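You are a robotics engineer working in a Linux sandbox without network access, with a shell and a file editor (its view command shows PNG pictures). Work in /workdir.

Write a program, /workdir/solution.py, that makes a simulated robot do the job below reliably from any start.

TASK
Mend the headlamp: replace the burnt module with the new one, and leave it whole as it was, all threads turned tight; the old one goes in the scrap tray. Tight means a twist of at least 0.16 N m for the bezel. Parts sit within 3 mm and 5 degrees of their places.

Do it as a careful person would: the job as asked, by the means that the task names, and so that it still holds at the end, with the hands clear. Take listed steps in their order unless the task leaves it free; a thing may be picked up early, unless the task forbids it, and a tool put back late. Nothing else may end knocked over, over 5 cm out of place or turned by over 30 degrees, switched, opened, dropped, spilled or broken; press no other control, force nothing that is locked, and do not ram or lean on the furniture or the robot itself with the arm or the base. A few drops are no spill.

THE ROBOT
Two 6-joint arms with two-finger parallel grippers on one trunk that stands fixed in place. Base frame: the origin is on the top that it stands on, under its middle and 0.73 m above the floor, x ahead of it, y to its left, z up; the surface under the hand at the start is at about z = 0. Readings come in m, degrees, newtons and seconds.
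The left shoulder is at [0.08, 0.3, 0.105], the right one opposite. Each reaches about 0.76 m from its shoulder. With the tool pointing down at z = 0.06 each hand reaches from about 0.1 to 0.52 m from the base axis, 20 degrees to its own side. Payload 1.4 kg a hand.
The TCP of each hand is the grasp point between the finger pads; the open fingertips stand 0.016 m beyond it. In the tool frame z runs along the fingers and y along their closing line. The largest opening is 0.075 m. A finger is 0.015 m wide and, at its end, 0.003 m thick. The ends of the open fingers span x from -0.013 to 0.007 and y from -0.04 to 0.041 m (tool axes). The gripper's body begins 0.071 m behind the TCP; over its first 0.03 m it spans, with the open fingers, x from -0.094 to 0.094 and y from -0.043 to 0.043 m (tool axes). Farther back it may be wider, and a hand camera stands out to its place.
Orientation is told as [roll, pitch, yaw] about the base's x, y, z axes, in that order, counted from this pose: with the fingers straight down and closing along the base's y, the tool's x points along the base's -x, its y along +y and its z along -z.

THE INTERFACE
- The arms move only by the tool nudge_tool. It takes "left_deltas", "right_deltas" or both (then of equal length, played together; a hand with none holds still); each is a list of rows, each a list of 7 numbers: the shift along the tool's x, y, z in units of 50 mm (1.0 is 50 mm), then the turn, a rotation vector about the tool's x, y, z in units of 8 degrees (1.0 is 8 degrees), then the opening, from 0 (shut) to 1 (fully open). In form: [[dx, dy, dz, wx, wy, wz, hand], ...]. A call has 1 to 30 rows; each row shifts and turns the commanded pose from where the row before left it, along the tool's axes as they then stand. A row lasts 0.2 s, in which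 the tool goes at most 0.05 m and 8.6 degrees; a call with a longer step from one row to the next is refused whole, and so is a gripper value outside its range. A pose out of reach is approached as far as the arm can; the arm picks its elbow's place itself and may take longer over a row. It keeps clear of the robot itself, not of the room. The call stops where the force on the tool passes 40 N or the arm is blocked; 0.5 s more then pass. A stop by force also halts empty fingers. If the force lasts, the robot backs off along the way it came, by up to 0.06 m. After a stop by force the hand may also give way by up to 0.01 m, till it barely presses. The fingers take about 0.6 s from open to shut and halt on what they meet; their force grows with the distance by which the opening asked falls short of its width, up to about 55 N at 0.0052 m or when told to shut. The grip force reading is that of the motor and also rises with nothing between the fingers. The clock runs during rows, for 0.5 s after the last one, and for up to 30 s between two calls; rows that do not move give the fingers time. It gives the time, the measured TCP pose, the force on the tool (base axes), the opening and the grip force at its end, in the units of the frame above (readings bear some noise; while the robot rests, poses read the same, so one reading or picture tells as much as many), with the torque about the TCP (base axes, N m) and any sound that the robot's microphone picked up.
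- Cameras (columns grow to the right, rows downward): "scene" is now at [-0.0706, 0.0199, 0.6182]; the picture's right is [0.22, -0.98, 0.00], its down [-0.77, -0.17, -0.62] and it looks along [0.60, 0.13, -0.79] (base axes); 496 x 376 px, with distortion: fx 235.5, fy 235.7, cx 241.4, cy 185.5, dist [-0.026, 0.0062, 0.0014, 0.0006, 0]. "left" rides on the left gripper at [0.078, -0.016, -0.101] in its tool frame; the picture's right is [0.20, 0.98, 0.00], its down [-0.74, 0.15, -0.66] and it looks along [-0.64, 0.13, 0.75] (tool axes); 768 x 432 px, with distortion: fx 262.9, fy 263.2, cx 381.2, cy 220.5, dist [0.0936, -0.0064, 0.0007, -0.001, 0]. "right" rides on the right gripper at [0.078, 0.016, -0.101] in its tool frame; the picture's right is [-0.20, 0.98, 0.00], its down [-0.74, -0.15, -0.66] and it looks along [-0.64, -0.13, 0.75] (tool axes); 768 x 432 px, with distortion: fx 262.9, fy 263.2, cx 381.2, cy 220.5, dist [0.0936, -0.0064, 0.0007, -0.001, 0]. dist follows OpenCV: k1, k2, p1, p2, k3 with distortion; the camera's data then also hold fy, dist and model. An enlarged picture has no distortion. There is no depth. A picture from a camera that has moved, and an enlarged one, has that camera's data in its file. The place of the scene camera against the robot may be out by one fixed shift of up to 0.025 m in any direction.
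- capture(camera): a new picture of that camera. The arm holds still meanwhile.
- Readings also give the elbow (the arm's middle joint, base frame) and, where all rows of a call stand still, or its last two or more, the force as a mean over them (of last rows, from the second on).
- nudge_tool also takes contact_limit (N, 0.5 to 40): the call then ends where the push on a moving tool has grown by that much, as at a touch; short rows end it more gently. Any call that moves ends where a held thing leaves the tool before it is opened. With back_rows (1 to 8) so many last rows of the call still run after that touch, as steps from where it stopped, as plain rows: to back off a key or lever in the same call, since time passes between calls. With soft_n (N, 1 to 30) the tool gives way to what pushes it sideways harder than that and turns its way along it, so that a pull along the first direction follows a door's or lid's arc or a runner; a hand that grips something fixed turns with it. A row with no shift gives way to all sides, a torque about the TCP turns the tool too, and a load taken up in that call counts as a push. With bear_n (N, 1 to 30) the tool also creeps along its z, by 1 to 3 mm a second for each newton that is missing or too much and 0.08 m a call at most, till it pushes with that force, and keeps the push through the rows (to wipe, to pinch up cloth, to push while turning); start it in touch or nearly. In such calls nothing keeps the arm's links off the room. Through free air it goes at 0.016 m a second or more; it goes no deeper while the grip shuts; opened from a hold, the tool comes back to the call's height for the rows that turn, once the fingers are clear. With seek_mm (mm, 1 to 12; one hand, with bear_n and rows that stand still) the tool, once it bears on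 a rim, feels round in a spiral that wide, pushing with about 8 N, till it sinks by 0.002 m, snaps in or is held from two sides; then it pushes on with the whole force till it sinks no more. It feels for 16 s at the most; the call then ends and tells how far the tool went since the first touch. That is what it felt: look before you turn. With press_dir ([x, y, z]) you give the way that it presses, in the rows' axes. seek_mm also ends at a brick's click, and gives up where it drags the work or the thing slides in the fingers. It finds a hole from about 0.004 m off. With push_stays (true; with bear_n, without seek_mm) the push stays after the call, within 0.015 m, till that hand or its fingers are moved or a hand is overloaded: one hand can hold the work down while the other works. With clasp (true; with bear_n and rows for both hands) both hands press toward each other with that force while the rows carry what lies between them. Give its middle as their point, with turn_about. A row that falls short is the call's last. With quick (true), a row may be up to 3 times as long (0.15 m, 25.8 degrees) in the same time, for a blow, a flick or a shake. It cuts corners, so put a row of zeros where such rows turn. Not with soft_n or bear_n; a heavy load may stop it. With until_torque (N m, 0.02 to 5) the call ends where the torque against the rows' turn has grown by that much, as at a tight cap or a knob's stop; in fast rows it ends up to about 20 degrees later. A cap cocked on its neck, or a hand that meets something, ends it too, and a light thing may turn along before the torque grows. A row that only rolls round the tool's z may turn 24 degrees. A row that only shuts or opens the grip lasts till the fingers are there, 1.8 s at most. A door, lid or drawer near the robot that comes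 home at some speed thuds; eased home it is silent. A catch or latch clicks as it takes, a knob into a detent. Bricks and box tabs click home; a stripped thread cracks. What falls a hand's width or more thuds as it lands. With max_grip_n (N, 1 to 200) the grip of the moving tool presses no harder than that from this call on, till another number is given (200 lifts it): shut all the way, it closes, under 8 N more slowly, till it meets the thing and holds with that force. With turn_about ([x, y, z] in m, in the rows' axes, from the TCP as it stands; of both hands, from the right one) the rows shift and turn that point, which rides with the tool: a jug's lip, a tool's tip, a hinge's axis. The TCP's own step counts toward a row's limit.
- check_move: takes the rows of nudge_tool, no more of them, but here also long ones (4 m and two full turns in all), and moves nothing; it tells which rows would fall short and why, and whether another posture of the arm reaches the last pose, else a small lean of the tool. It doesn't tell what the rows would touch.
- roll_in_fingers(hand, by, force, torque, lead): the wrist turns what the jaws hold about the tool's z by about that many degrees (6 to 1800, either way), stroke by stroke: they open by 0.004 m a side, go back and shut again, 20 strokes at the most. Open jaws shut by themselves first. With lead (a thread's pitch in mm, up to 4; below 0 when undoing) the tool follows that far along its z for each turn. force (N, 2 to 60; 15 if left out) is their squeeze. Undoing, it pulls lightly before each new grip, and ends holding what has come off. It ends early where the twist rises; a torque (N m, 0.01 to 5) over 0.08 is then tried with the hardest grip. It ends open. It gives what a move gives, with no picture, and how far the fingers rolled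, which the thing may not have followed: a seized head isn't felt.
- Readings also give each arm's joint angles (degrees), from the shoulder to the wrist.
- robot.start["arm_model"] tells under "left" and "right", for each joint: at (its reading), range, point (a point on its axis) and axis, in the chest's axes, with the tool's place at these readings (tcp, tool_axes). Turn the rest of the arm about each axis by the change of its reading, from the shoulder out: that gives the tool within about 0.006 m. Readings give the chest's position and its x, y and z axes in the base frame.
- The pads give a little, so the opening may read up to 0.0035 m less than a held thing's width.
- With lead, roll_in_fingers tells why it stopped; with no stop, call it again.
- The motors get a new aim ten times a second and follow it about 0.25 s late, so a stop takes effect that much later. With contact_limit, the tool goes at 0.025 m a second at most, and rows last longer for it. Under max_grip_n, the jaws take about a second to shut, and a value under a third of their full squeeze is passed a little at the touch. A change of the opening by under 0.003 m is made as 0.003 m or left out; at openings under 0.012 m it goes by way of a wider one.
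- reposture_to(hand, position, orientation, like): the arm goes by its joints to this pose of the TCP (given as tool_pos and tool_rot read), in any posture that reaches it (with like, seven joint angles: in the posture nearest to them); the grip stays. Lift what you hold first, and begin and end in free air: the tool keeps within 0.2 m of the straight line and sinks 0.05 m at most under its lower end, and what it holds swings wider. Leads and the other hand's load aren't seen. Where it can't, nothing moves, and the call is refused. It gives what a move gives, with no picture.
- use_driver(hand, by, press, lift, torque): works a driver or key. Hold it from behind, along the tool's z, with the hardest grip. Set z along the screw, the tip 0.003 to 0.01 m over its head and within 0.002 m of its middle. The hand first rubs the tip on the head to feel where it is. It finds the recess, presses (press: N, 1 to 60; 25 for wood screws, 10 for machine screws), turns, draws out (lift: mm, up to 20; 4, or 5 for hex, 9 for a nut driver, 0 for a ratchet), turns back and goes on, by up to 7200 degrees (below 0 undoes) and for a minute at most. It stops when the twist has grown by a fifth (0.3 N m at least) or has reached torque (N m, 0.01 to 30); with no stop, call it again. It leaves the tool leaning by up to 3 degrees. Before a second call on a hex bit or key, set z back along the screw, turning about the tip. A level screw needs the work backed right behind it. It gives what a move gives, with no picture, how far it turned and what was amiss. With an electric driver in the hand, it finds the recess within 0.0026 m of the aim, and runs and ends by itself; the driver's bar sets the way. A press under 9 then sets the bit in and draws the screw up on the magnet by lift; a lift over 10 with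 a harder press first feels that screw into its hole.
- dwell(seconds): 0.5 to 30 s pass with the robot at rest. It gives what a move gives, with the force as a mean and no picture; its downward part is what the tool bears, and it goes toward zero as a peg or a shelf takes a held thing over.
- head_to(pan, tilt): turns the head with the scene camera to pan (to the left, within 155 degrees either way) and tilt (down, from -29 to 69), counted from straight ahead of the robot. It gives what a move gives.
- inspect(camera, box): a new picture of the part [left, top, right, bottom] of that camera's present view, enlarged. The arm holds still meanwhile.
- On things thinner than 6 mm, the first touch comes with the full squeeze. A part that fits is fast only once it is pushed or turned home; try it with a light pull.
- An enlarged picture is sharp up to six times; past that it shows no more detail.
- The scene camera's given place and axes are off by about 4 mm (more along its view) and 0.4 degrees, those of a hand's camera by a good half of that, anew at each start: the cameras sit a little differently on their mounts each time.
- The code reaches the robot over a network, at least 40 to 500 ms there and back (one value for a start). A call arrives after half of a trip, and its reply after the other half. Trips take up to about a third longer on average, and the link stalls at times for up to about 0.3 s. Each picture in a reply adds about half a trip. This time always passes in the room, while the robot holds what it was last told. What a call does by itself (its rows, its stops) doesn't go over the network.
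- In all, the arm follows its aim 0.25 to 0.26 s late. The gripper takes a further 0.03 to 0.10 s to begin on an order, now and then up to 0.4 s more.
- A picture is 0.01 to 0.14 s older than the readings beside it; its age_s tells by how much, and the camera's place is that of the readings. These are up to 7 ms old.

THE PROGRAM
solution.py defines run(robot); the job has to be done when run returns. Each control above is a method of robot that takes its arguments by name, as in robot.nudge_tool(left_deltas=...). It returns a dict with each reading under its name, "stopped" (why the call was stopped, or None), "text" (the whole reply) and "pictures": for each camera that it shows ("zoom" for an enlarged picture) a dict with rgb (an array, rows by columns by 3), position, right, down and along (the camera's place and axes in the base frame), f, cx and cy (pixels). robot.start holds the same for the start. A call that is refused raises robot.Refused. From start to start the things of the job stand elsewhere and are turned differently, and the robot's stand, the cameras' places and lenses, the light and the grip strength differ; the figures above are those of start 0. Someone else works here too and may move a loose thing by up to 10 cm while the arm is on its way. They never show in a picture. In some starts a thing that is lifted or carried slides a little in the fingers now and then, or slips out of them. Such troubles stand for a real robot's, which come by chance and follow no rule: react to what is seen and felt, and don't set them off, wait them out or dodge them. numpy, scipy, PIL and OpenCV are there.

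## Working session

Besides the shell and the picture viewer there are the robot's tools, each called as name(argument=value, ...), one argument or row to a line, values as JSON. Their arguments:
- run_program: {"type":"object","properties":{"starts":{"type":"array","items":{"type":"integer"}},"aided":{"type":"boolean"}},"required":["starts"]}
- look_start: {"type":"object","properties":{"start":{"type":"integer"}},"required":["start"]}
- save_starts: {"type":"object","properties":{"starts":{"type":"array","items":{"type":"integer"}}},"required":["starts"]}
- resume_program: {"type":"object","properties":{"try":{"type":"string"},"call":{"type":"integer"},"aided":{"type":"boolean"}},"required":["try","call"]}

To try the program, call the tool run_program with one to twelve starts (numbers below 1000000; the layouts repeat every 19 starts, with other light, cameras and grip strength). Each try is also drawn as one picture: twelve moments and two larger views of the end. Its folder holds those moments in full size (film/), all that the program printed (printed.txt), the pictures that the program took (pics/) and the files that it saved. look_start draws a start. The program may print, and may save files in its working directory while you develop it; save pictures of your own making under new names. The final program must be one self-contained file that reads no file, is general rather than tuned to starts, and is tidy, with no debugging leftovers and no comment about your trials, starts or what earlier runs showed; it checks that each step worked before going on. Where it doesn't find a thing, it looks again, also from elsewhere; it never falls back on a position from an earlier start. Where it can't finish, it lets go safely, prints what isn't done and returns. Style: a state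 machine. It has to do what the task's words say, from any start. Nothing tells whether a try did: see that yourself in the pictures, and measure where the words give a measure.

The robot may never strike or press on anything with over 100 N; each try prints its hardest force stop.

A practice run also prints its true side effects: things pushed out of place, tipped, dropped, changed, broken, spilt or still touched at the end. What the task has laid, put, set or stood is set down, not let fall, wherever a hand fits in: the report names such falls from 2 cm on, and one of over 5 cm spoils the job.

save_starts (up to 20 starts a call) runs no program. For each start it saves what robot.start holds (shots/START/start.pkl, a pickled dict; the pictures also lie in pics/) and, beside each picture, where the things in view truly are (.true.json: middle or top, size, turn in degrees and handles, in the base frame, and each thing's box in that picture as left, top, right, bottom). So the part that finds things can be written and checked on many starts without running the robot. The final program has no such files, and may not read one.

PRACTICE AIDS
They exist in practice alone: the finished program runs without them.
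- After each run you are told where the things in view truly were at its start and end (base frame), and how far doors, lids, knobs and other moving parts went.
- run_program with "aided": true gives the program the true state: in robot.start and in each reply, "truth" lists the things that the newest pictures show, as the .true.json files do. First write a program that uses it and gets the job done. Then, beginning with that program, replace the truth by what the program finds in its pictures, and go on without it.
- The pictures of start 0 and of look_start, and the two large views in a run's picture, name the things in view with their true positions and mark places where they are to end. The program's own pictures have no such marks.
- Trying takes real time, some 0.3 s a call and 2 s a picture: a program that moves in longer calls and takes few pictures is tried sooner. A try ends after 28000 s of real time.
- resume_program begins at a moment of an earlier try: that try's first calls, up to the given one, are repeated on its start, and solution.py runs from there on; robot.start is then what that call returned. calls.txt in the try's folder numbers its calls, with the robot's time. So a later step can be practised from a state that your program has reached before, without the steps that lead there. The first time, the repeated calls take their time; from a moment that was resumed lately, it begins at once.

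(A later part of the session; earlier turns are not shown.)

```bash
cd /workdir && ls && for f in src/*.py; do echo "=== $f"; cat $f; done && cat build.py
```

```text
__pycache__
an1.py
bfit.py
build.py
col.py
fing.py
kin.py
lamp.py
mont.py
pics
runs
scene.pkl
shots
solution.py
src
start0
x2.py
xlib.py
=== src/00_head.py
from functools import cached_property

import cv2
import numpy as np
from scipy.spatial.transform import Rotation

EDGE_FLOOR = 0.035

=== src/10_geometry.py
# ---------------------------------------------------------------- geometry

UP = np.array([0.0, 0.0, 1.0])
FINGERS_DOWN = np.diag([-1.0, 1.0, -1.0])


def turn(vector):
    """Rotation matrix of a rotation vector."""
    return cv2.Rodrigues(np.asarray(vector, float))[0]


def turn_vector(matrix):
    return Rotation.from_matrix(matrix).as_rotvec()


def frame(axes=np.eye(3), origin=(0, 0, 0)):
    result = np.eye(4)
    result[:3, :3], result[:3, 3] = axes, origin
    return result


def nudge_frame(six):
    """Frame for three small turns and three shifts."""
    return frame(turn(six[:3]), six[3:6])


def apply(pose, points):
    return np.asarray(points) @ pose[:3, :3].T + pose[:3, 3]


def unit(vectors):
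    vectors = np.asarray(vectors, float)
    return vectors / (np.linalg.norm(vectors, axis=-1, keepdims=True) + 1e-12)


def square_up(axes):
    left, _, right = np.linalg.svd(axes)
    return left @ right


def distance(a, b):
    """Distance in plan view."""
    return float(np.hypot(a[0] - b[0], a[1] - b[1]))


def at_height(point, z):
    return np.array([point[0], point[1], z])


class Chain:
    """Kinematics of one arm in the base frame; angles in radians."""

    def __init__(self, start, side):
        model = start["arm_model"][side]
        joints = [i for i, axis in enumerate(model["axis"]) if np.any(axis)]
        chest = frame(square_up(np.transpose(start["chest axes"])), start["chest position"])
        self.home = np.radians(model["at"])[joints]
        self.limits = np.radians(model["range"])[joints]
        self.points = apply(chest, np.array(model["point"])[joints])
        self.axes = unit(np.array(model["axis"])[joints]) @ chest[:3, :3].T
        self.tool = chest @ frame(square_up(np.transpose(model["tool_axes"])), model["tcp"])

    def walk(self, angles):
        pose, points, axes = np.eye(4), [], []
        for point, axis, angle in zip(self.points, self.axes, angles - self.home):
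            points.append(apply(pose, point))
            axes.append(pose[:3, :3] @ axis)
            spin = turn(axis * angle)
            pose = pose @ frame(spin, point - spin @ point)
        return pose @ self.tool, np.array(points), np.array(axes)

    def forward(self, angles):
        return self.walk(angles)[0]

    def inverse(self, goal, angles):
        """Joint angles near the given ones that reach the goal, or None."""
        angles = np.array(angles)
        for _ in range(40):
            pose, points, axes = self.walk(angles)
            miss = np.r_[goal[:3, 3] - pose[:3, 3], 0.2 * turn_vector(goal[:3, :3] @ pose[:3, :3].T)]
            if np.abs(miss).max() < 2e-6:
                return angles
            slope = np.vstack([np.cross(axes, pose[:3, 3] - points).T, 0.2 * axes.T])
            step = np.linalg.solve(slope.T @ slope + 1e-6 * np.eye(6), slope.T @ miss)
            angles += step / max(1.0, np.abs(step).max() / 0.3)
        return None


def robust_fit(misses, start, mean, information, scale, rounds=4):
    """Gauss-Newton fit of pixel misses with a Gaussian prior.

    Returns the parameters, their information matrix and the misses left.
    """
    values = np.array(start, float)
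    for _ in range(rounds):
        miss = misses(values)
        slope = np.stack([(misses(values + 1e-6 * e) - miss) / 1e-6 for e in np.eye(len(values))], 1)
        weight = 1 / (1 + (miss / scale) ** 2) ** 2 / scale ** 2
        total = information + (slope.T * weight) @ slope
        values -= np.linalg.solve(total, slope.T @ (weight * miss) + information @ (values - mean))
    return values, total, misses(values)


def spread(*sigmas):
    """Information matrix of independent errors."""
    return np.diag(1 / np.hstack(sigmas).astype(float) ** 2)


=== src/20_view.py
# ---------------------------------------------------------------- pictures

class View:
    """A picture with its lens and its pose (camera to world)."""

    def __init__(self, picture):
        self.rgb = np.asarray(picture["rgb"], np.float32)
        self.height, self.width = self.rgb.shape[:2]
        self.focal = np.array([picture["f"], picture.get("fy", picture["f"])])
        self.centre = np.array([picture["cx"], picture["cy"]])
        self.lens = np.array(picture.get("dist", np.zeros(5)), float)
        axes = np.stack([picture["right"], picture["down"], picture["along"]], 1)
        self.told = frame(square_up(axes), picture["position"])
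        self.pose = self.told
        self.hidden = np.zeros((self.height, self.width), np.uint8)

    def local(self, points, pose=None):
        pose = self.pose if pose is None else pose
        return (np.asarray(points) - pose[:3, 3]) @ pose[:3, :3]

    def project(self, points, pose=None):
        local = self.local(points, pose)
        flat = np.clip(local[..., :2] / np.maximum(local[..., 2:], 1e-3), -2.5, 2.5)
        x, y = flat[..., 0], flat[..., 1]
        k1, k2, p1, p2, k3 = self.lens
        r2 = np.minimum(x * x + y * y, 6.0)
        gain = 1 + r2 * (k1 + r2 * (k2 + r2 * k3))
        bent = np.stack([x * gain + 2 * p1 * x * y + p2 * (r2 + 2 * x * x),
                         y * gain + 2 * p2 * x * y + p1 * (r2 + 2 * y * y)], -1)
        return bent * self.focal + self.centre

    def rays(self, pixels):
        """Directions in the camera's own axes."""
        flat = (np.reshape(pixels, (-1, 1, 2)) - self.centre) / self.focal
        flat = cv2.undistortPoints(flat, np.eye(3), self.lens)[:, 0]
        return np.c_[flat, np.ones(len(flat))]

    def on_plane(self, pixels, z):
        rays = self.rays(pixels) @ self.pose[:3, :3].T
        return self.pose[:3, 3] + rays * (z - self.pose[2, 3]) / np.minimum(rays[:, 2:], -1e-3)

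    def pixels_per_metre(self, point):
        return self.focal[0] / max(self.local(point)[2], 0.02)

    def shows(self, pixels, margin=2):
        """Which pixels lie in the picture and are not known to be covered."""
        x, y = np.round(pixels).astype(int).T
        inside = (x >= margin) & (x < self.width - margin) & (y >= margin) & (y < self.height - margin)
        return inside & (self.hidden[np.clip(y, 0, self.height - 1), np.clip(x, 0, self.width - 1)] == 0)

    def hide(self, points, margin):
        """Marks the convex outline of the points, grown by a margin in metres, as covered."""
        hull = cv2.convexHull(np.round(self.project(points)).astype(np.int32))
        grow = int(np.ceil(2 * margin * self.pixels_per_metre(np.mean(points, 0))))
        cv2.fillConvexPoly(self.hidden, hull, 1)
        cv2.polylines(self.hidden, [hull], True, 1, max(1, grow))

    @cached_property
    def tones(self):
        """Log brightness, redness and yellowness: edges in them outlast shadows."""
        red, green, blue = np.log(cv2.GaussianBlur(self.rgb, (0, 0), 0.8) + 20).transpose(2, 0, 1)
        return np.dstack([(red + 2 * green + blue) / 4, 1.5 * (red - green), green - blue])

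    def sample(self, image, pixels):
        pixels = np.asarray(pixels, np.float32)
        return cv2.remap(image, pixels[..., 0], pixels[..., 1], cv2.INTER_LINEAR, borderMode=cv2.BORDER_REPLICATE)

    def normals(self, points, outward, pose=None):
        """Pixels of outline points and the picture's normals there, from 3-D (tangent, outward) pairs."""
        pixels = self.project(points, pose)
        along = unit(self.project(points + 1e-4 * outward[:, 0], pose) - pixels)
        normals = np.stack([along[:, 1], -along[:, 0]], 1)
        side = np.sum((self.project(points + 1e-4 * outward[:, 1], pose) - pixels) * normals, 1)
        return pixels, normals * np.where(side < 0, -1, 1)[:, None]

    def edges(self, pixels, normals, reach, rising):
        """Finds the edge across each normal; rising is +1 or -1 where the outside is brighter or darker.

        Returns the edge pixels and which of them are clear.
        """
        steps = np.arange(-reach - 1.5, reach + 1.6, 0.5)
        lines = pixels[:, None] + normals[:, None] * steps[:, None]
        beside = normals[:, None, ::-1] * [1, -1]
        tones = sum(self.sample(self.tones, lines + k * beside) for k in (-1.5, 0, 1.5)) / 3
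        change = tones[:, 4:] - tones[:, :-4]
        strength = np.linalg.norm(change, axis=2)
        steps = steps[2:-2]
        before, here, after = strength[:, :-2], strength[:, 1:-1], strength[:, 2:]
        peak = (here >= before) & (here > after) & (change[:, 1:-1, 0] * np.reshape(rising, (-1, 1)) >= 0)
        merit = peak * np.sqrt(here) * np.exp(-0.5 * (steps[1:-1] / (0.7 * reach)) ** 2)
        rows, best = np.arange(len(pixels)), merit.argmax(1)
        a, b, c = before[rows, best], here[rows, best], after[rows, best]
        offset = steps[best + 1] + 0.25 * np.clip((a - c) / (a - 2 * b + c - 1e-9), -1, 1)
        clear = peak[rows, best] & (b > EDGE_FLOOR) & self.shows(pixels)
        return pixels + normals * offset[:, None], clear


import glob
open('/workdir/lamp.py','w').write(''.join(open(f).read() for f in sorted(glob.glob('/workdir/src/*.py'))).rstrip()+'\n')
```

```bash
cd /workdir && cat xlib.py kin.py bfit.py x2.py fing.py mont.py; ls runs
```

```text
import numpy as np, pickle, time
from scipy.spatial.transform import Rotation as Rot
R0=np.diag([-1.,1,-1])
def rpy2R(r): return Rot.from_euler('xyz',r,degrees=True).as_matrix()@R0
def R2rpy(R): return Rot.from_matrix(R@R0).as_euler('xyz',degrees=True)
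def rv(v): return Rot.from_rotvec(v).as_matrix()
def torv(R): return Rot.from_matrix(R).as_rotvec()
SH={'left':np.array([.06,.3]),'right':np.array([.06,-.3])}
def down(side,p,lean=0,spin=0):
    d=np.array(p[:2])-SH[side]
    return rpy2R([0,-lean,np.degrees(np.arctan2(d[1],d[0]))])@rv([0,0,np.radians(spin)])
LOG=[]
def log(tag,r,**kw):
    d={k:v for k,v in r.items() if k!='pictures'}
    d['pictures']={c:{a:b for a,b in p.items()} for c,p in r.get('pictures',{}).items()}
    d['tag']=tag; d.update(kw); LOG.append(d)
def save(): pickle.dump(LOG,open('log.pkl','wb'))
class Arm:
    def __init__(s,robot,side):
        s.robot=robot; s.side=side; s.read(robot.start); s.cp=s.p.copy(); s.cR=s.R.copy(); s.open=1.0
    def read(s,r):
        s.r=r; s.p=np.array(r[s.side+'_tool_pos']); s.R=rpy2R(r[s.side+'_tool_rot'])
        s.q=np.array(r[s.side+'_joint angles']); s.F=np.array(r[s.side+'_wrist_force']); s.T=np.array(r[s.side+'_ft_torque']); s.w=r[s.side+'_gripper_width']
    def rows(s,p,R,step=0.03,turn=7,n=None):
        p=np.array(p,float); w=torv(s.cR.T@R)
        if n is None: n=int(max(1,np.ceil(np.linalg.norm(p-s.cp)/step),np.ceil(np.degrees(np.linalg.norm(w))/turn)))
        rows=[]
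        for i in range(n):
            Ri=s.cR@rv(w*i/n)
            rows.append([*(Ri.T@(p-s.cp)/n/0.05),*(np.degrees(w)/n/8),s.open])
        return [[float(x) for x in r] for r in rows]
    def show(s,tag):
        r=s.r
        out(f"{tag} t={r['clock']} stop={r['stopped']} p={np.round(s.p*1000,1)} e={np.round((s.p-s.cp)*1000,1)} er={np.round(np.degrees(torv(s.R@s.cR.T)),2)} q={s.q[[0,1,3,4,5,6]]} F={s.F} T={s.T} w={s.w} g={r[s.side+'_gripper_force']}")
    def go(s,p,R=None,tag='go',step=0.03,turn=7,n=None,hold=0,**kw):
        if R is None: R=s.cR
        rows=s.rows(p,R,step,turn,n)+[[0,0,0,0,0,0,s.open]]*hold
        r=s.robot.nudge_tool(**{s.side+'_deltas':rows},**kw)
        s.cp=np.array(p,float); s.cR=R; s.read(r); log(tag,r,cp=s.cp.copy(),cR=s.cR.copy(),side=s.side); s.show(tag)
        return r
    def settle(s,p,R,k=3,tag='fix'):
        for i in range(k):
            s.go(s.cp+(p-s.p),R@s.R.T@s.cR,tag=tag)
    def pic(s,tag='pic'):
        r=s.robot.capture(camera=s.side); log(tag,r,q=s.q.copy(),p=s.p.copy(),R=s.R.copy(),side=s.side); return r['pictures'][s.side]
def proj(c,P):
    P=np.atleast_2d(P)-c['position']; x=P@c['right']/(P@c['along']); y=P@c['down']/(P@c['along'])
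    if 'dist' in c:
        k1,k2,p1,p2,k3=c['dist']; r2=x*x+y*y; g=1+k1*r2+k2*r2*r2+k3*r2**3
        x,y=x*g+2*p1*x*y+p2*(r2+2*x*x), y*g+p1*(r2+2*y*y)+2*p2*x*y
    return np.stack([c['cx']+c['f']*x,c['cy']+c.get('fy',c['f'])*y],1)
np.set_printoptions(suppress=True,linewidth=200)
def out(*a):
    with open('dbg.txt','a') as f: print(*a,file=f)
import numpy as np,pickle
from xlib import *
D=pickle.load(open('/workdir/shots/0/start.pkl','rb'))
J=[0,1,3,4,5,6]
def fk(m,q,chest=np.array([0,0,.105]),frames=False):
    R=np.eye(3);t=np.zeros(3);fr=[]
    for j,qq in zip(J,q):
        a=np.array(m['axis'][j]);a/=np.linalg.norm(a);p=np.array(m['point'][j])
        fr.append((R@p+t+chest,R@a))
        Rj=rv(a*np.radians(qq-m['at'][j]))
        t=R@(p-Rj@p)+t;R=R@Rj
    P=R@np.array(m['tcp'])+t+chest;A=R@np.array(m['tool_axes']).T
    return (P,A,fr) if frames else (P,A)
if __name__=='__main__':
    m=D['arm_model']['right']
    from scipy.optimize import least_squares
    for lean in (0,5,10,15,20,30):
        print('lean',lean)
        for z in (0.025,0.06,0.085,0.11,0.13,0.15,0.17,0.2):
            ok=[]
            for r in np.arange(0.1,0.62,0.01):
                def f(x):
                    P,A=fk(m,[0,x[0],x[1],x[0]*0+x[2],90,0])
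                    return [P[0]-0.06-r,P[2]-z,0.2*(np.arctan2(A[0,2],-A[2,2])-np.radians(lean))]
                s=least_squares(f,[30,70,70],bounds=([-87,8,-87],[117,174,87.3]))
                if s.cost<1e-8: ok.append(round(r,2))
            print('  z',z,(float(ok[0]),float(ok[-1])) if ok else None)
    L=pickle.load(open('runs/003_start6/log.pkl','rb'))
    m=pickle.load(open('/workdir/shots/6/start.pkl','rb'))['arm_model']['right']
    for l in L[:4]:
        if 'right_tool_pos' in l:
            P,A=fk(m,np.array(l['right_joint angles'])[J]); print(P-l['right_tool_pos'],R2rpy(A)-l['right_tool_rot'])
import numpy as np,cv2,pickle,sys
from xlib import *
from scipy.ndimage import map_coordinates
from scipy.optimize import least_squares
def camR(c): return np.stack([c['right'],c['down'],c['along']],1)
def moved(c,x):
    d=dict(c); R=rv(x[:3])@camR(c); u,_,vt=np.linalg.svd(R); R=u@vt
    d['right'],d['down'],d['along']=R.T; d['position']=c['position']+x[3:6]; return d
def board_pts(B,hx=.16,hy=.24):
    P=[];N=[];T=[];I=[]
    for k,(n,h,l) in enumerate((((1,0),hx,hy),((-1,0),hx,hy),((0,1),hy,hx),((0,-1),hy,hx))):
        n=np.array([*n,0.]);t=np.array([-n[1],n[0],0])
        for s in np.arange(-l+.005,l,.005): P.append(B+n*h+t*s);N.append(n);T.append(t);I.append(k)
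    return map(np.array,(P,N,T,I))
def fit(c,B,dbg=None):
    rgb=cv2.GaussianBlur(c['rgb'].astype(np.float32),(0,0),0.7)
    g=(rgb[...,1]-rgb[...,0])
    H,W=g.shape
    P,N,T,I=board_pts(B)
    x=np.zeros(6)
    for rng in (40,25,12,6,3,3):
        d=moved(c,x); z=(P-d['position'])@d['along']
        u=proj(d,P); t=proj(d,P+T*.001)-u; t/=np.linalg.norm(t,axis=1)[:,None]; n=np.stack([t[:,1],-t[:,0]],1)
        n*=np.sign(((proj(d,P+N*.001)-u)*n).sum(1))[:,None]
        ok=(z>.03)&(np.linalg.norm(P-d['position'],axis=1)<z*2.2)&(u[:,0]>3)&(u[:,0]<W-4)&(u[:,1]>3)&(u[:,1]<H-4)
        s=np.arange(-rng-3,rng+3.01,.5)
        pts=u[:,None]+n[:,None]*s[None,:,None]
        pr=map_coordinates(g,[pts[...,1],pts[...,0]],order=1,mode='nearest')
        G=map_coordinates(rgb[...,1],[pts[...,1],pts[...,0]],order=1,mode='nearest')
        sc=(pr[:,4:-8]-pr[:,8:-4])
        ins=pr[:,:-12]/(G[:,:-12]+5); outs=pr[:,12:]/(G[:,12:]+5)
        sc=np.where((ins>0.01)&(outs<-0.15),sc,0)
        far=I==0
        scf=np.where((ins>0.01)&(G[:,12:]>G[:,:-12]*1.2),G[:,3:-9]-G[:,6:-6],0)
        sc[far]=np.where(sc[far].max(1,keepdims=True)>10,sc[far],0)
        k=sc.argmax(1); ok&=sc.max(1)>10
        k=np.clip(k,1,sc.shape[1]-2); r=np.arange(len(k)); a,b,cc=sc[r,k-1],sc[r,k],sc[r,k+1]
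        off=s[k+6]+0.5*np.clip(0.5*(a-cc)/(a-2*b+cc-1e-9),-1,1)
        m=u+n*off[:,None]
        f=lambda x:np.r_[((proj(moved(c,x),P[ok])-m[ok])*n[ok]).sum(1),x[:3]/0.3,x[3:]/.03]
        sol=least_squares(f,x,loss='cauchy',f_scale=max(.4,rng/6),x_scale=[1,1,1,.2,.2,.2]); x=sol.x
    res=f(x)[:-6]
    if dbg is not None:
        im=c['rgb'].copy()
        for q in u[(z>.03)]: cv2.circle(im,tuple(int(v) for v in np.clip(q,-999,9999)),1,(0,0,255),-1)
        for q in m[ok]: cv2.circle(im,tuple(int(v) for v in q),1,(255,255,0),-1)
        dbg.append(im)
    cov=np.linalg.inv(sol.jac.T@sol.jac)*0.09
    return x,np.median(abs(res)),np.bincount(I[ok][abs(res)<1],minlength=4),np.sqrt(np.diag(cov))
if __name__=='__main__':
    from mont import mont
    L=pickle.load(open(sys.argv[1]+'/log.pkl','rb'))
    B=np.array([t for t in L[0]['truth'] if t['name']=='headlamp board'][0]['centre'])
    dbg=[];o=[]
    for l in L:
        if l['tag']=='pic':
            c=l['pictures'][l['side']]
            x,r,n,sd=fit(c,B,dbg)
            tcp=c['position']+x[3:]+rv(x[:3])@(l['p']-c['position'])
            print(l['side'][0],l['q'][[0,1,3,4,5,6]],'rot(tool)',np.round(np.degrees(l['R'].T@x[:3]),2),'dtcp(tool)',np.round(l['R'].T@(tcp-l['p'])*1000,1),round(r,2),n,np.round(np.degrees(sd[:3]).max(),2),np.round(sd[3:].max()*1000,1))
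            o.append((l['side'],l['q'],l['p'],l['R'],c['position'],x,n,sd))
    pickle.dump(o,open(sys.argv[1]+'/fit.pkl','wb'))
    mont([dbg[i] for i in (0,3,7,16,19,28)],'pics/m.png',2)
from xlib import *
from bfit import *
from kin import fk,J
import bfit
def ik(m,P,R,q0):
    f=lambda q:np.r_[(fk(m,q)[0]-P),0.2*torv(fk(m,q)[1]@R.T)]
    return least_squares(f,q0,method='lm').x
def fit2(c,B,x,rngs=(8,4,3),prior=(0.01,0.003)):
    rgb=cv2.GaussianBlur(c['rgb'].astype(np.float32),(0,0),0.7)
    g=(rgb[...,1]-rgb[...,0]); H,W=g.shape
    P,N,T,I=board_pts(B); x0=x.copy()
    for rng in rngs:
        d=moved(c,x); z=(P-d['position'])@d['along']
        u=proj(d,P); t=proj(d,P+T*.001)-u; t/=np.linalg.norm(t,axis=1)[:,None]; n=np.stack([t[:,1],-t[:,0]],1)
        n*=np.sign(((proj(d,P+N*.001)-u)*n).sum(1))[:,None]
        ok=(z>.03)&(np.linalg.norm(P-d['position'],axis=1)<z*2.2)&(u[:,0]>3)&(u[:,0]<W-4)&(u[:,1]>3)&(u[:,1]<H-4)
        s=np.arange(-rng-3,rng+3.01,.5)
        pts=u[:,None]+n[:,None]*s[None,:,None]
        pr=map_coordinates(g,[pts[...,1],pts[...,0]],order=1,mode='nearest')
        G=map_coordinates(rgb[...,1],[pts[...,1],pts[...,0]],order=1,mode='nearest')
        sc=(pr[:,4:-8]-pr[:,8:-4])
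        ins=pr[:,:-12]/(G[:,:-12]+5); outs=pr[:,12:]/(G[:,12:]+5)
        sc=np.where((ins>-0.01)&(outs<-0.15),sc,0)
        k=sc.argmax(1); ok&=sc.max(1)>10
        k=np.clip(k,1,sc.shape[1]-2); r=np.arange(len(k)); a,b,cc=sc[r,k-1],sc[r,k],sc[r,k+1]
        off=s[k+6]+0.5*np.clip(0.5*(a-cc)/(a-2*b+cc-1e-9),-1,1)
        m=u+n*off[:,None]
        f=lambda x:np.r_[((proj(moved(c,x),P[ok])-m[ok])*n[ok]).sum(1),(x-x0)[:3]/prior[0]*.3,(x-x0)[3:]/prior[1]*.3]
        sol=least_squares(f,x,loss='soft_l1',f_scale=max(.4,rng/6),x_scale=[1,1,1,.2,.2,.2]); x=sol.x
    res=f(x)[:-6]
    return x,np.median(abs(res)),np.bincount(I[ok][abs(res)<1],minlength=4)
class VArm(Arm):
    def __init__(s,robot,side,B,state=None):
        super().__init__(robot,side); s.B=np.array(B); s.m=pickle.load(open('/workdir/shots/0/start.pkl','rb'))['arm_model'][side]
        s.dq=np.zeros(6); s.seen=False
        if state: s.__dict__.update(state)
    def state(s): return {k:getattr(s,k) for k in ('cp','cR','open','dq','seen')}
    def qr(s): return ik(s.m,s.p,s.R,s.q[J])
    def true(s): return fk(s.m,s.qr()+s.dq)
    def look(s,tag='pic'):
        c=s.pic(tag); P,R=s.true(); w=torv(R@s.R.T)
        x=np.r_[w,P+rv(w)@(c['position']-s.p)-c['position']]
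        if s.seen: x,r,n=fit2(c,s.B,x)
        else: x,r,n,_=fit(c,s.B)
        s.seen=True
        P2=c['position']+x[3:]+rv(x[:3])@(s.p-c['position']);R2=rv(x[:3])@s.R
        q=s.qr(); s.dq=ik(s.m,P2,R2,q)-q
        LOG[-1]['x']=x
        out('look',np.round(P2*1000,1),np.round(R2rpy(R2),2),'jump',np.round((P2-P)*1000,1),'dq',np.round(s.dq,2),round(r,2),n)
        s.c=moved(c,x); s.c0=c; s.x=x
        return s.c
    def aim(s,P,R):
        return fk(s.m,ik(s.m,np.array(P),R,s.qr())-s.dq)
    def to(s,P,R,k=0,**kw):
        p,Rr=s.aim(P,R); r=s.go(p,Rr,**kw)
        if k: s.settle(p,Rr,k)
        return r
    def servo(s,P,R,k=2):
        for i in range(k):
            s.look(); s.settle(*s.aim(P,R),2)
    def zoom(s,P,half=0.045,tag='z'):
        u=proj(s.c,P)[0]; h=half*s.c['f']/((np.array(P)-s.c['position'])@s.c['along']); h=max(h,36)
        r=s.robot.inspect(camera=s.side,box=[int(max(0,u[0]-h*16/9)),int(max(0,u[1]-h)),int(min(768,u[0]+h*16/9)),int(min(432,u[1]+h))]); log(tag,r,x=s.x)
    def grip(s,o,**kw):
        s.open=o; return s.go(s.cp,tag='grip',hold=2,**kw)
def scene(robot,P,half=0.05,c=None):
    c=c or pickle.load(open('/workdir/scene.pkl','rb'))
    u=proj(c,P)[0]; h=max(31,half*c['f']/((np.array(P)-c['position'])@c['along']))
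    r=robot.inspect(camera='scene',box=[int(u[0]-h*1.32),int(u[1]-h),int(u[0]+h*1.32),int(u[1]+h)]); log('sz',r)
    for t in r.get('truth',[]):
        if 'foot_top_z' in t and 'switch' not in t['name'] and 'board' not in t['name'] and 'leaf' not in t['name']: out('   T',t['name'],t['centre'],t['size'],t['yaw'],t['tilt'],t['foot_top_z'])
def note(r): out('  |'.join(l for l in r['text'].split('\n') if not l.startswith(('left_','right_','chest','head','clock'))))
def jgo(a,Q,tag='j',hold=0,opens=None,**kw):
    rows=[];cp,cR=a.cp,a.cR
    for i,q in enumerate(np.atleast_2d(Q)):
        P,R=fk(a.m,q); u,_,vt=np.linalg.svd(R); R=u@vt
        if opens is not None: a.open=opens[i]
        rows.append([float(v) for v in (*(cR.T@(P-cp)/.05),*(np.degrees(torv(cR.T@R))/8),a.open)]); cp,cR=P,R
    rows+=[[0,0,0,0,0,0,a.open]]*hold
    r=a.robot.nudge_tool(**{a.side+'_deltas':rows},**kw); a.cp,a.cR=cp,cR; a.read(r); log(tag,r,cp=cp,cR=cR,side=a.side,qc=np.array(q))
    return r
BAND=np.array([.2,.7,.55,.4,.25,.35]); SG=np.array([1,1,-1,1,1,1])
DITH=[2.2,-1.9,1.6,-1.4,1.25,-1.1,1.0,-.9,.8,-.7,0]
class JArm(VArm):
    def __init__(s,robot,side,B,state=None):
        super().__init__(robot,side,B); s.bias=np.zeros(6)
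        if 'arm_model' in robot.start: s.m=robot.start['arm_model'][side]
        s.qc=s.qr(); s.cp,s.cR=fk(s.m,s.qc)
        if state: s.__dict__.update(state)
    def state(s): return {k:getattr(s,k) for k in ('cp','cR','open','dq','seen','bias','qc','m')}
    def qt(s,P,R,q=None): return ik(s.m,np.array(P),R,(s.qc if q is None else q)+s.dq)-s.dq
    def run(s,Q,tag='run',ff=True,**kw):
        Q=np.array(Q); V=np.diff(np.vstack([s.qc,Q]),axis=0)
        C=Q-s.bias+(BAND*np.clip(V/0.08,-1,1) if ff else 0)
        for i in range(0,len(C),28):
            r=jgo(s,C[i:i+28],tag=tag,**kw)
            if r['stopped'] or 'reach' in r['text']: note(r)
            if r['stopped']: break
        s.qc=Q[-1]; s.show(tag); return r
    def line(s,P,R,step=.025,turn=7,**kw):
        P0,R0_=fk(s.m,s.qc+s.dq); w=torv(R0_.T@R); P=np.array(P)
        n=int(max(1,np.ceil(np.linalg.norm(P-P0)/step),np.ceil(np.degrees(np.linalg.norm(w))/turn)))
        Q=[];q=s.qc
        for i in range(1,n+1): q=s.qt(P0+(P-P0)*i/n,R0_@rv(w*i/n),q);Q.append(q)
        return s.run(Q,**kw)
    def spin(s,P,a0,a1,dz=0,turn=6,**kw):
        n=int(np.ceil(abs(a1-a0)/turn));Q=[];q=s.qc
        for i in range(1,n+1): q=s.qt(np.array(P)+[0,0,dz*i/n],down(s.side,P,0,a0+(a1-a0)*i/n),q);Q.append(q)
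        return s.run(Q,**kw)
    def dither(s,P,R):
        q=s.qt(P,R); s.run([q+SG*BAND*x for x in DITH],tag='dith',ff=False); s.bias+=0.6*(s.qr()-q); out('bias',np.round(s.bias,2))
    def show(s,tag):
        r=s.r; P,R=s.true()
        out(f"{tag} t={r['clock']} stop={r['stopped']} true={np.round(P*1000,1)} {np.round(R2rpy(R),1)} q={s.q[J]} F={s.F} T={s.T} w={s.w} g={r[s.side+'_gripper_force']}")
        if 'sound' in r['text'] or 'hear' in r['text']: note(r)
    def grip(s,o,**kw):
        s.open=o; r=s.robot.nudge_tool(**{s.side+'_deltas':[[0,0,0,0,0,0,o]]},**kw); s.read(r); log('grip',r); s.show('grip'); return r
    def truth(s,*names):
        r=s.robot.inspect(camera=s.side,box=[200,50,560,250]); log('tz',r)
        for t in r.get('truth',[]):
            if 'foot_top_z' in t and 'switch' not in t['name'] and 'board' not in t['name'] and 'leaf' not in t['name'] and 'tray' not in t['name'] and (not names or any(n in t['name'] for n in names)): out('   T',t['name'],t['centre'],t['size'],t['yaw'],t['tilt'],t['foot_top_z'])
from lamp import *
import pickle
from xlib import rpy2R
from scipy.optimize import least_squares
from mont import mont
np.set_printoptions(suppress=True,linewidth=200,precision=4)
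L=pickle.load(open('runs/012_start4/log.pkl','rb')); S=L[0]
NOM={}
for side in ('right','left'):
    ch=Chain(S,side); NOM[side]=np.linalg.inv(ch.tool)@View(S['pictures'][side]).told; print(side,NOM[side][:3])
F=[l for l in L if l['tag']=='fz']
V=[View(l['pictures']['zoom']) for l in F]
for v,l in zip(V,F): v.pose=NOM[l['side']]
picks={'tip':[(0,-1,352,194),(1,1,385,101),(8,-1,598,149)],'knee':[(0,-1,266,322),(1,1,479,209),(8,1,648,268)],
 'iknee':[(0,-1,388,247),(1,1,375,157)],'itip':[(0,-1,363,196),(1,1,374,107)],
 'sh':[(2,-1,128,200),(3,1,644,138),(10,-1,1112-768,1020-870),(10,1,1385-768,1031-870)],
 'iroot':[(2,-1,359,252),(3,1,430,295)],'oroot':[(2,-1,85,280),(3,1,672,180)]}
def f(x):
    r=[]
    for k,(n,ps) in enumerate(picks.items()):
        for i,sg,u,v in ps:
            p=x[3+3*k:6+3*k]; P=np.array([p[0],sg*(F[i]['w']/2+p[1]),p[2]])-x[:3]*[0,1,0]
            r+=list((V[i].project(P)-[u,v])*(0.02 if 'root' in n else 1))
    return np.array(r)
s=least_squares(f,np.zeros(3+3*len(picks)))
print(s.x[:3]); 
for k,n in enumerate(picks): print(n,s.x[3+3*k:6+3*k]*1000)
print(np.round(s.fun,1))
import sys
from PIL import Image
def mont(fs,out,cols=2,scale=1.0):
    ims=[Image.open(f).convert('RGB') if isinstance(f,str) else Image.fromarray(f) for f in fs]
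    if scale!=1: ims=[i.resize((int(i.width*scale),int(i.height*scale)),Image.LANCZOS) for i in ims]
    W=max(i.width for i in ims);H=max(i.height for i in ims)
    m=Image.new('RGB',(W*cols,H*((len(ims)+cols-1)//cols)))
    for i,im in enumerate(ims): m.paste(im,((i%cols)*W,(i//cols)*H))
    m.save(out)
if __name__=='__main__':
    mont(sys.argv[3:],'/workdir/pics/m.png',int(sys.argv[1]),float(sys.argv[2]))
002_start6
003_start6
004_start4
004_start7
005_start6
006_start6
007_start2
007_start6
008_start6
009_start6
010_start6
011_start6
012_start4
```

```bash
cd /workdir && ls runs/012_start4/pics | head -80; ls runs/011_start6/pics runs/009_start6/pics runs/010_start6/pics runs/008_start6/pics| head -120; python3 mont.py 2 1 start0/pics/000_scene.png start0/pics/000_right.png start0/pics/000_left.png
```

```text
000_left.json
000_left.png
000_right.json
000_right.png
000_scene.json
000_scene.png
005_right.json
005_right.png
006_zoom.json
006_zoom.png
010_right.json
010_right.png
011_zoom.json
011_zoom.png
015_right.json
015_right.png
016_zoom.json
016_zoom.png
020_right.json
020_right.png
021_zoom.json
021_zoom.png
025_right.json
025_right.png
026_zoom.json
026_zoom.png
030_right.json
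030_right.png
031_zoom.json
031_zoom.png
035_right.json
035_right.png
036_zoom.json
036_zoom.png
037_zoom.json
037_zoom.png
038_zoom.json
038_zoom.png
039_zoom.json
039_zoom.png
041_right.json
041_right.png
042_zoom.json
042_zoom.png
043_zoom.json
043_zoom.png
044_zoom.json
044_zoom.png
045_zoom.json
045_zoom.png
048_right.json
048_right.png
049_zoom.json
049_zoom.png
050_zoom.json
050_zoom.png
051_zoom.json
051_zoom.png
052_zoom.json
052_zoom.png
060_left.json
060_left.png
061_zoom.json
061_zoom.png
065_left.json
065_left.png
069_left.json
069_left.png
073_left.json
073_left.png
077_left.json
077_left.png
081_left.json
081_left.png
082_zoom.json
082_zoom.png
086_left.json
086_left.png
087_zoom.json
087_zoom.png
runs/008_start6/pics:
000_left.json
000_left.png
000_right.json
000_right.png
000_scene.json
000_scene.png
003_right.json
003_right.png
006_right.json
006_right.png
008_right.json
008_right.png
010_right.json
010_right.png
013_right.json
013_right.png
017_right.json
017_right.png
022_zoom.json
022_zoom.png
024_right.json
024_right.png
028_right.json
028_right.png
033_zoom.json
033_zoom.png
035_right.json
035_right.png
039_right.json
039_right.png
044_zoom.json
044_zoom.png
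046_right.json
046_right.png
050_right.json
050_right.png
055_zoom.json
055_zoom.png
057_right.json
057_right.png
061_right.json
061_right.png
066_zoom.json
066_zoom.png
068_right.json
068_right.png
072_right.json
072_right.png
077_zoom.json
077_zoom.png
079_right.json
079_right.png
083_right.json
083_right.png
088_zoom.json
088_zoom.png
090_right.json
090_right.png

runs/009_start6/pics:
096_zoom.json
096_zoom.png
098_zoom.json
098_zoom.png
101_zoom.json
101_zoom.png
103_zoom.json
103_zoom.png
105_zoom.json
105_zoom.png
107_zoom.json
107_zoom.png
108_zoom.json
108_zoom.png
113_zoom.json
113_zoom.png
116_zoom.json
116_zoom.png
117_zoom.json
117_zoom.png
119_right.json
119_right.png
120_zoom.json
120_zoom.png
123_right.json
123_right.png
125_zoom.json
125_zoom.png
126_zoom.json
126_zoom.png

runs/010_start6/pics:
127_zoom.json
127_zoom.png
133_right.json
133_right.png
134_zoom.json
134_zoom.png
136_zoom.json
136_zoom.png
138_zoom.json
138_zoom.png
140_zoom.json
140_zoom.png
143_zoom.json
143_zoom.png
146_zoom.json
146_zoom.png
149_left.json
149_left.png
150_zoom.json
150_zoom.png

runs/011_start6/pics:
128_zoom.json
128_zoom.png
139_zoom.json
139_zoom.png
140_right.json
```

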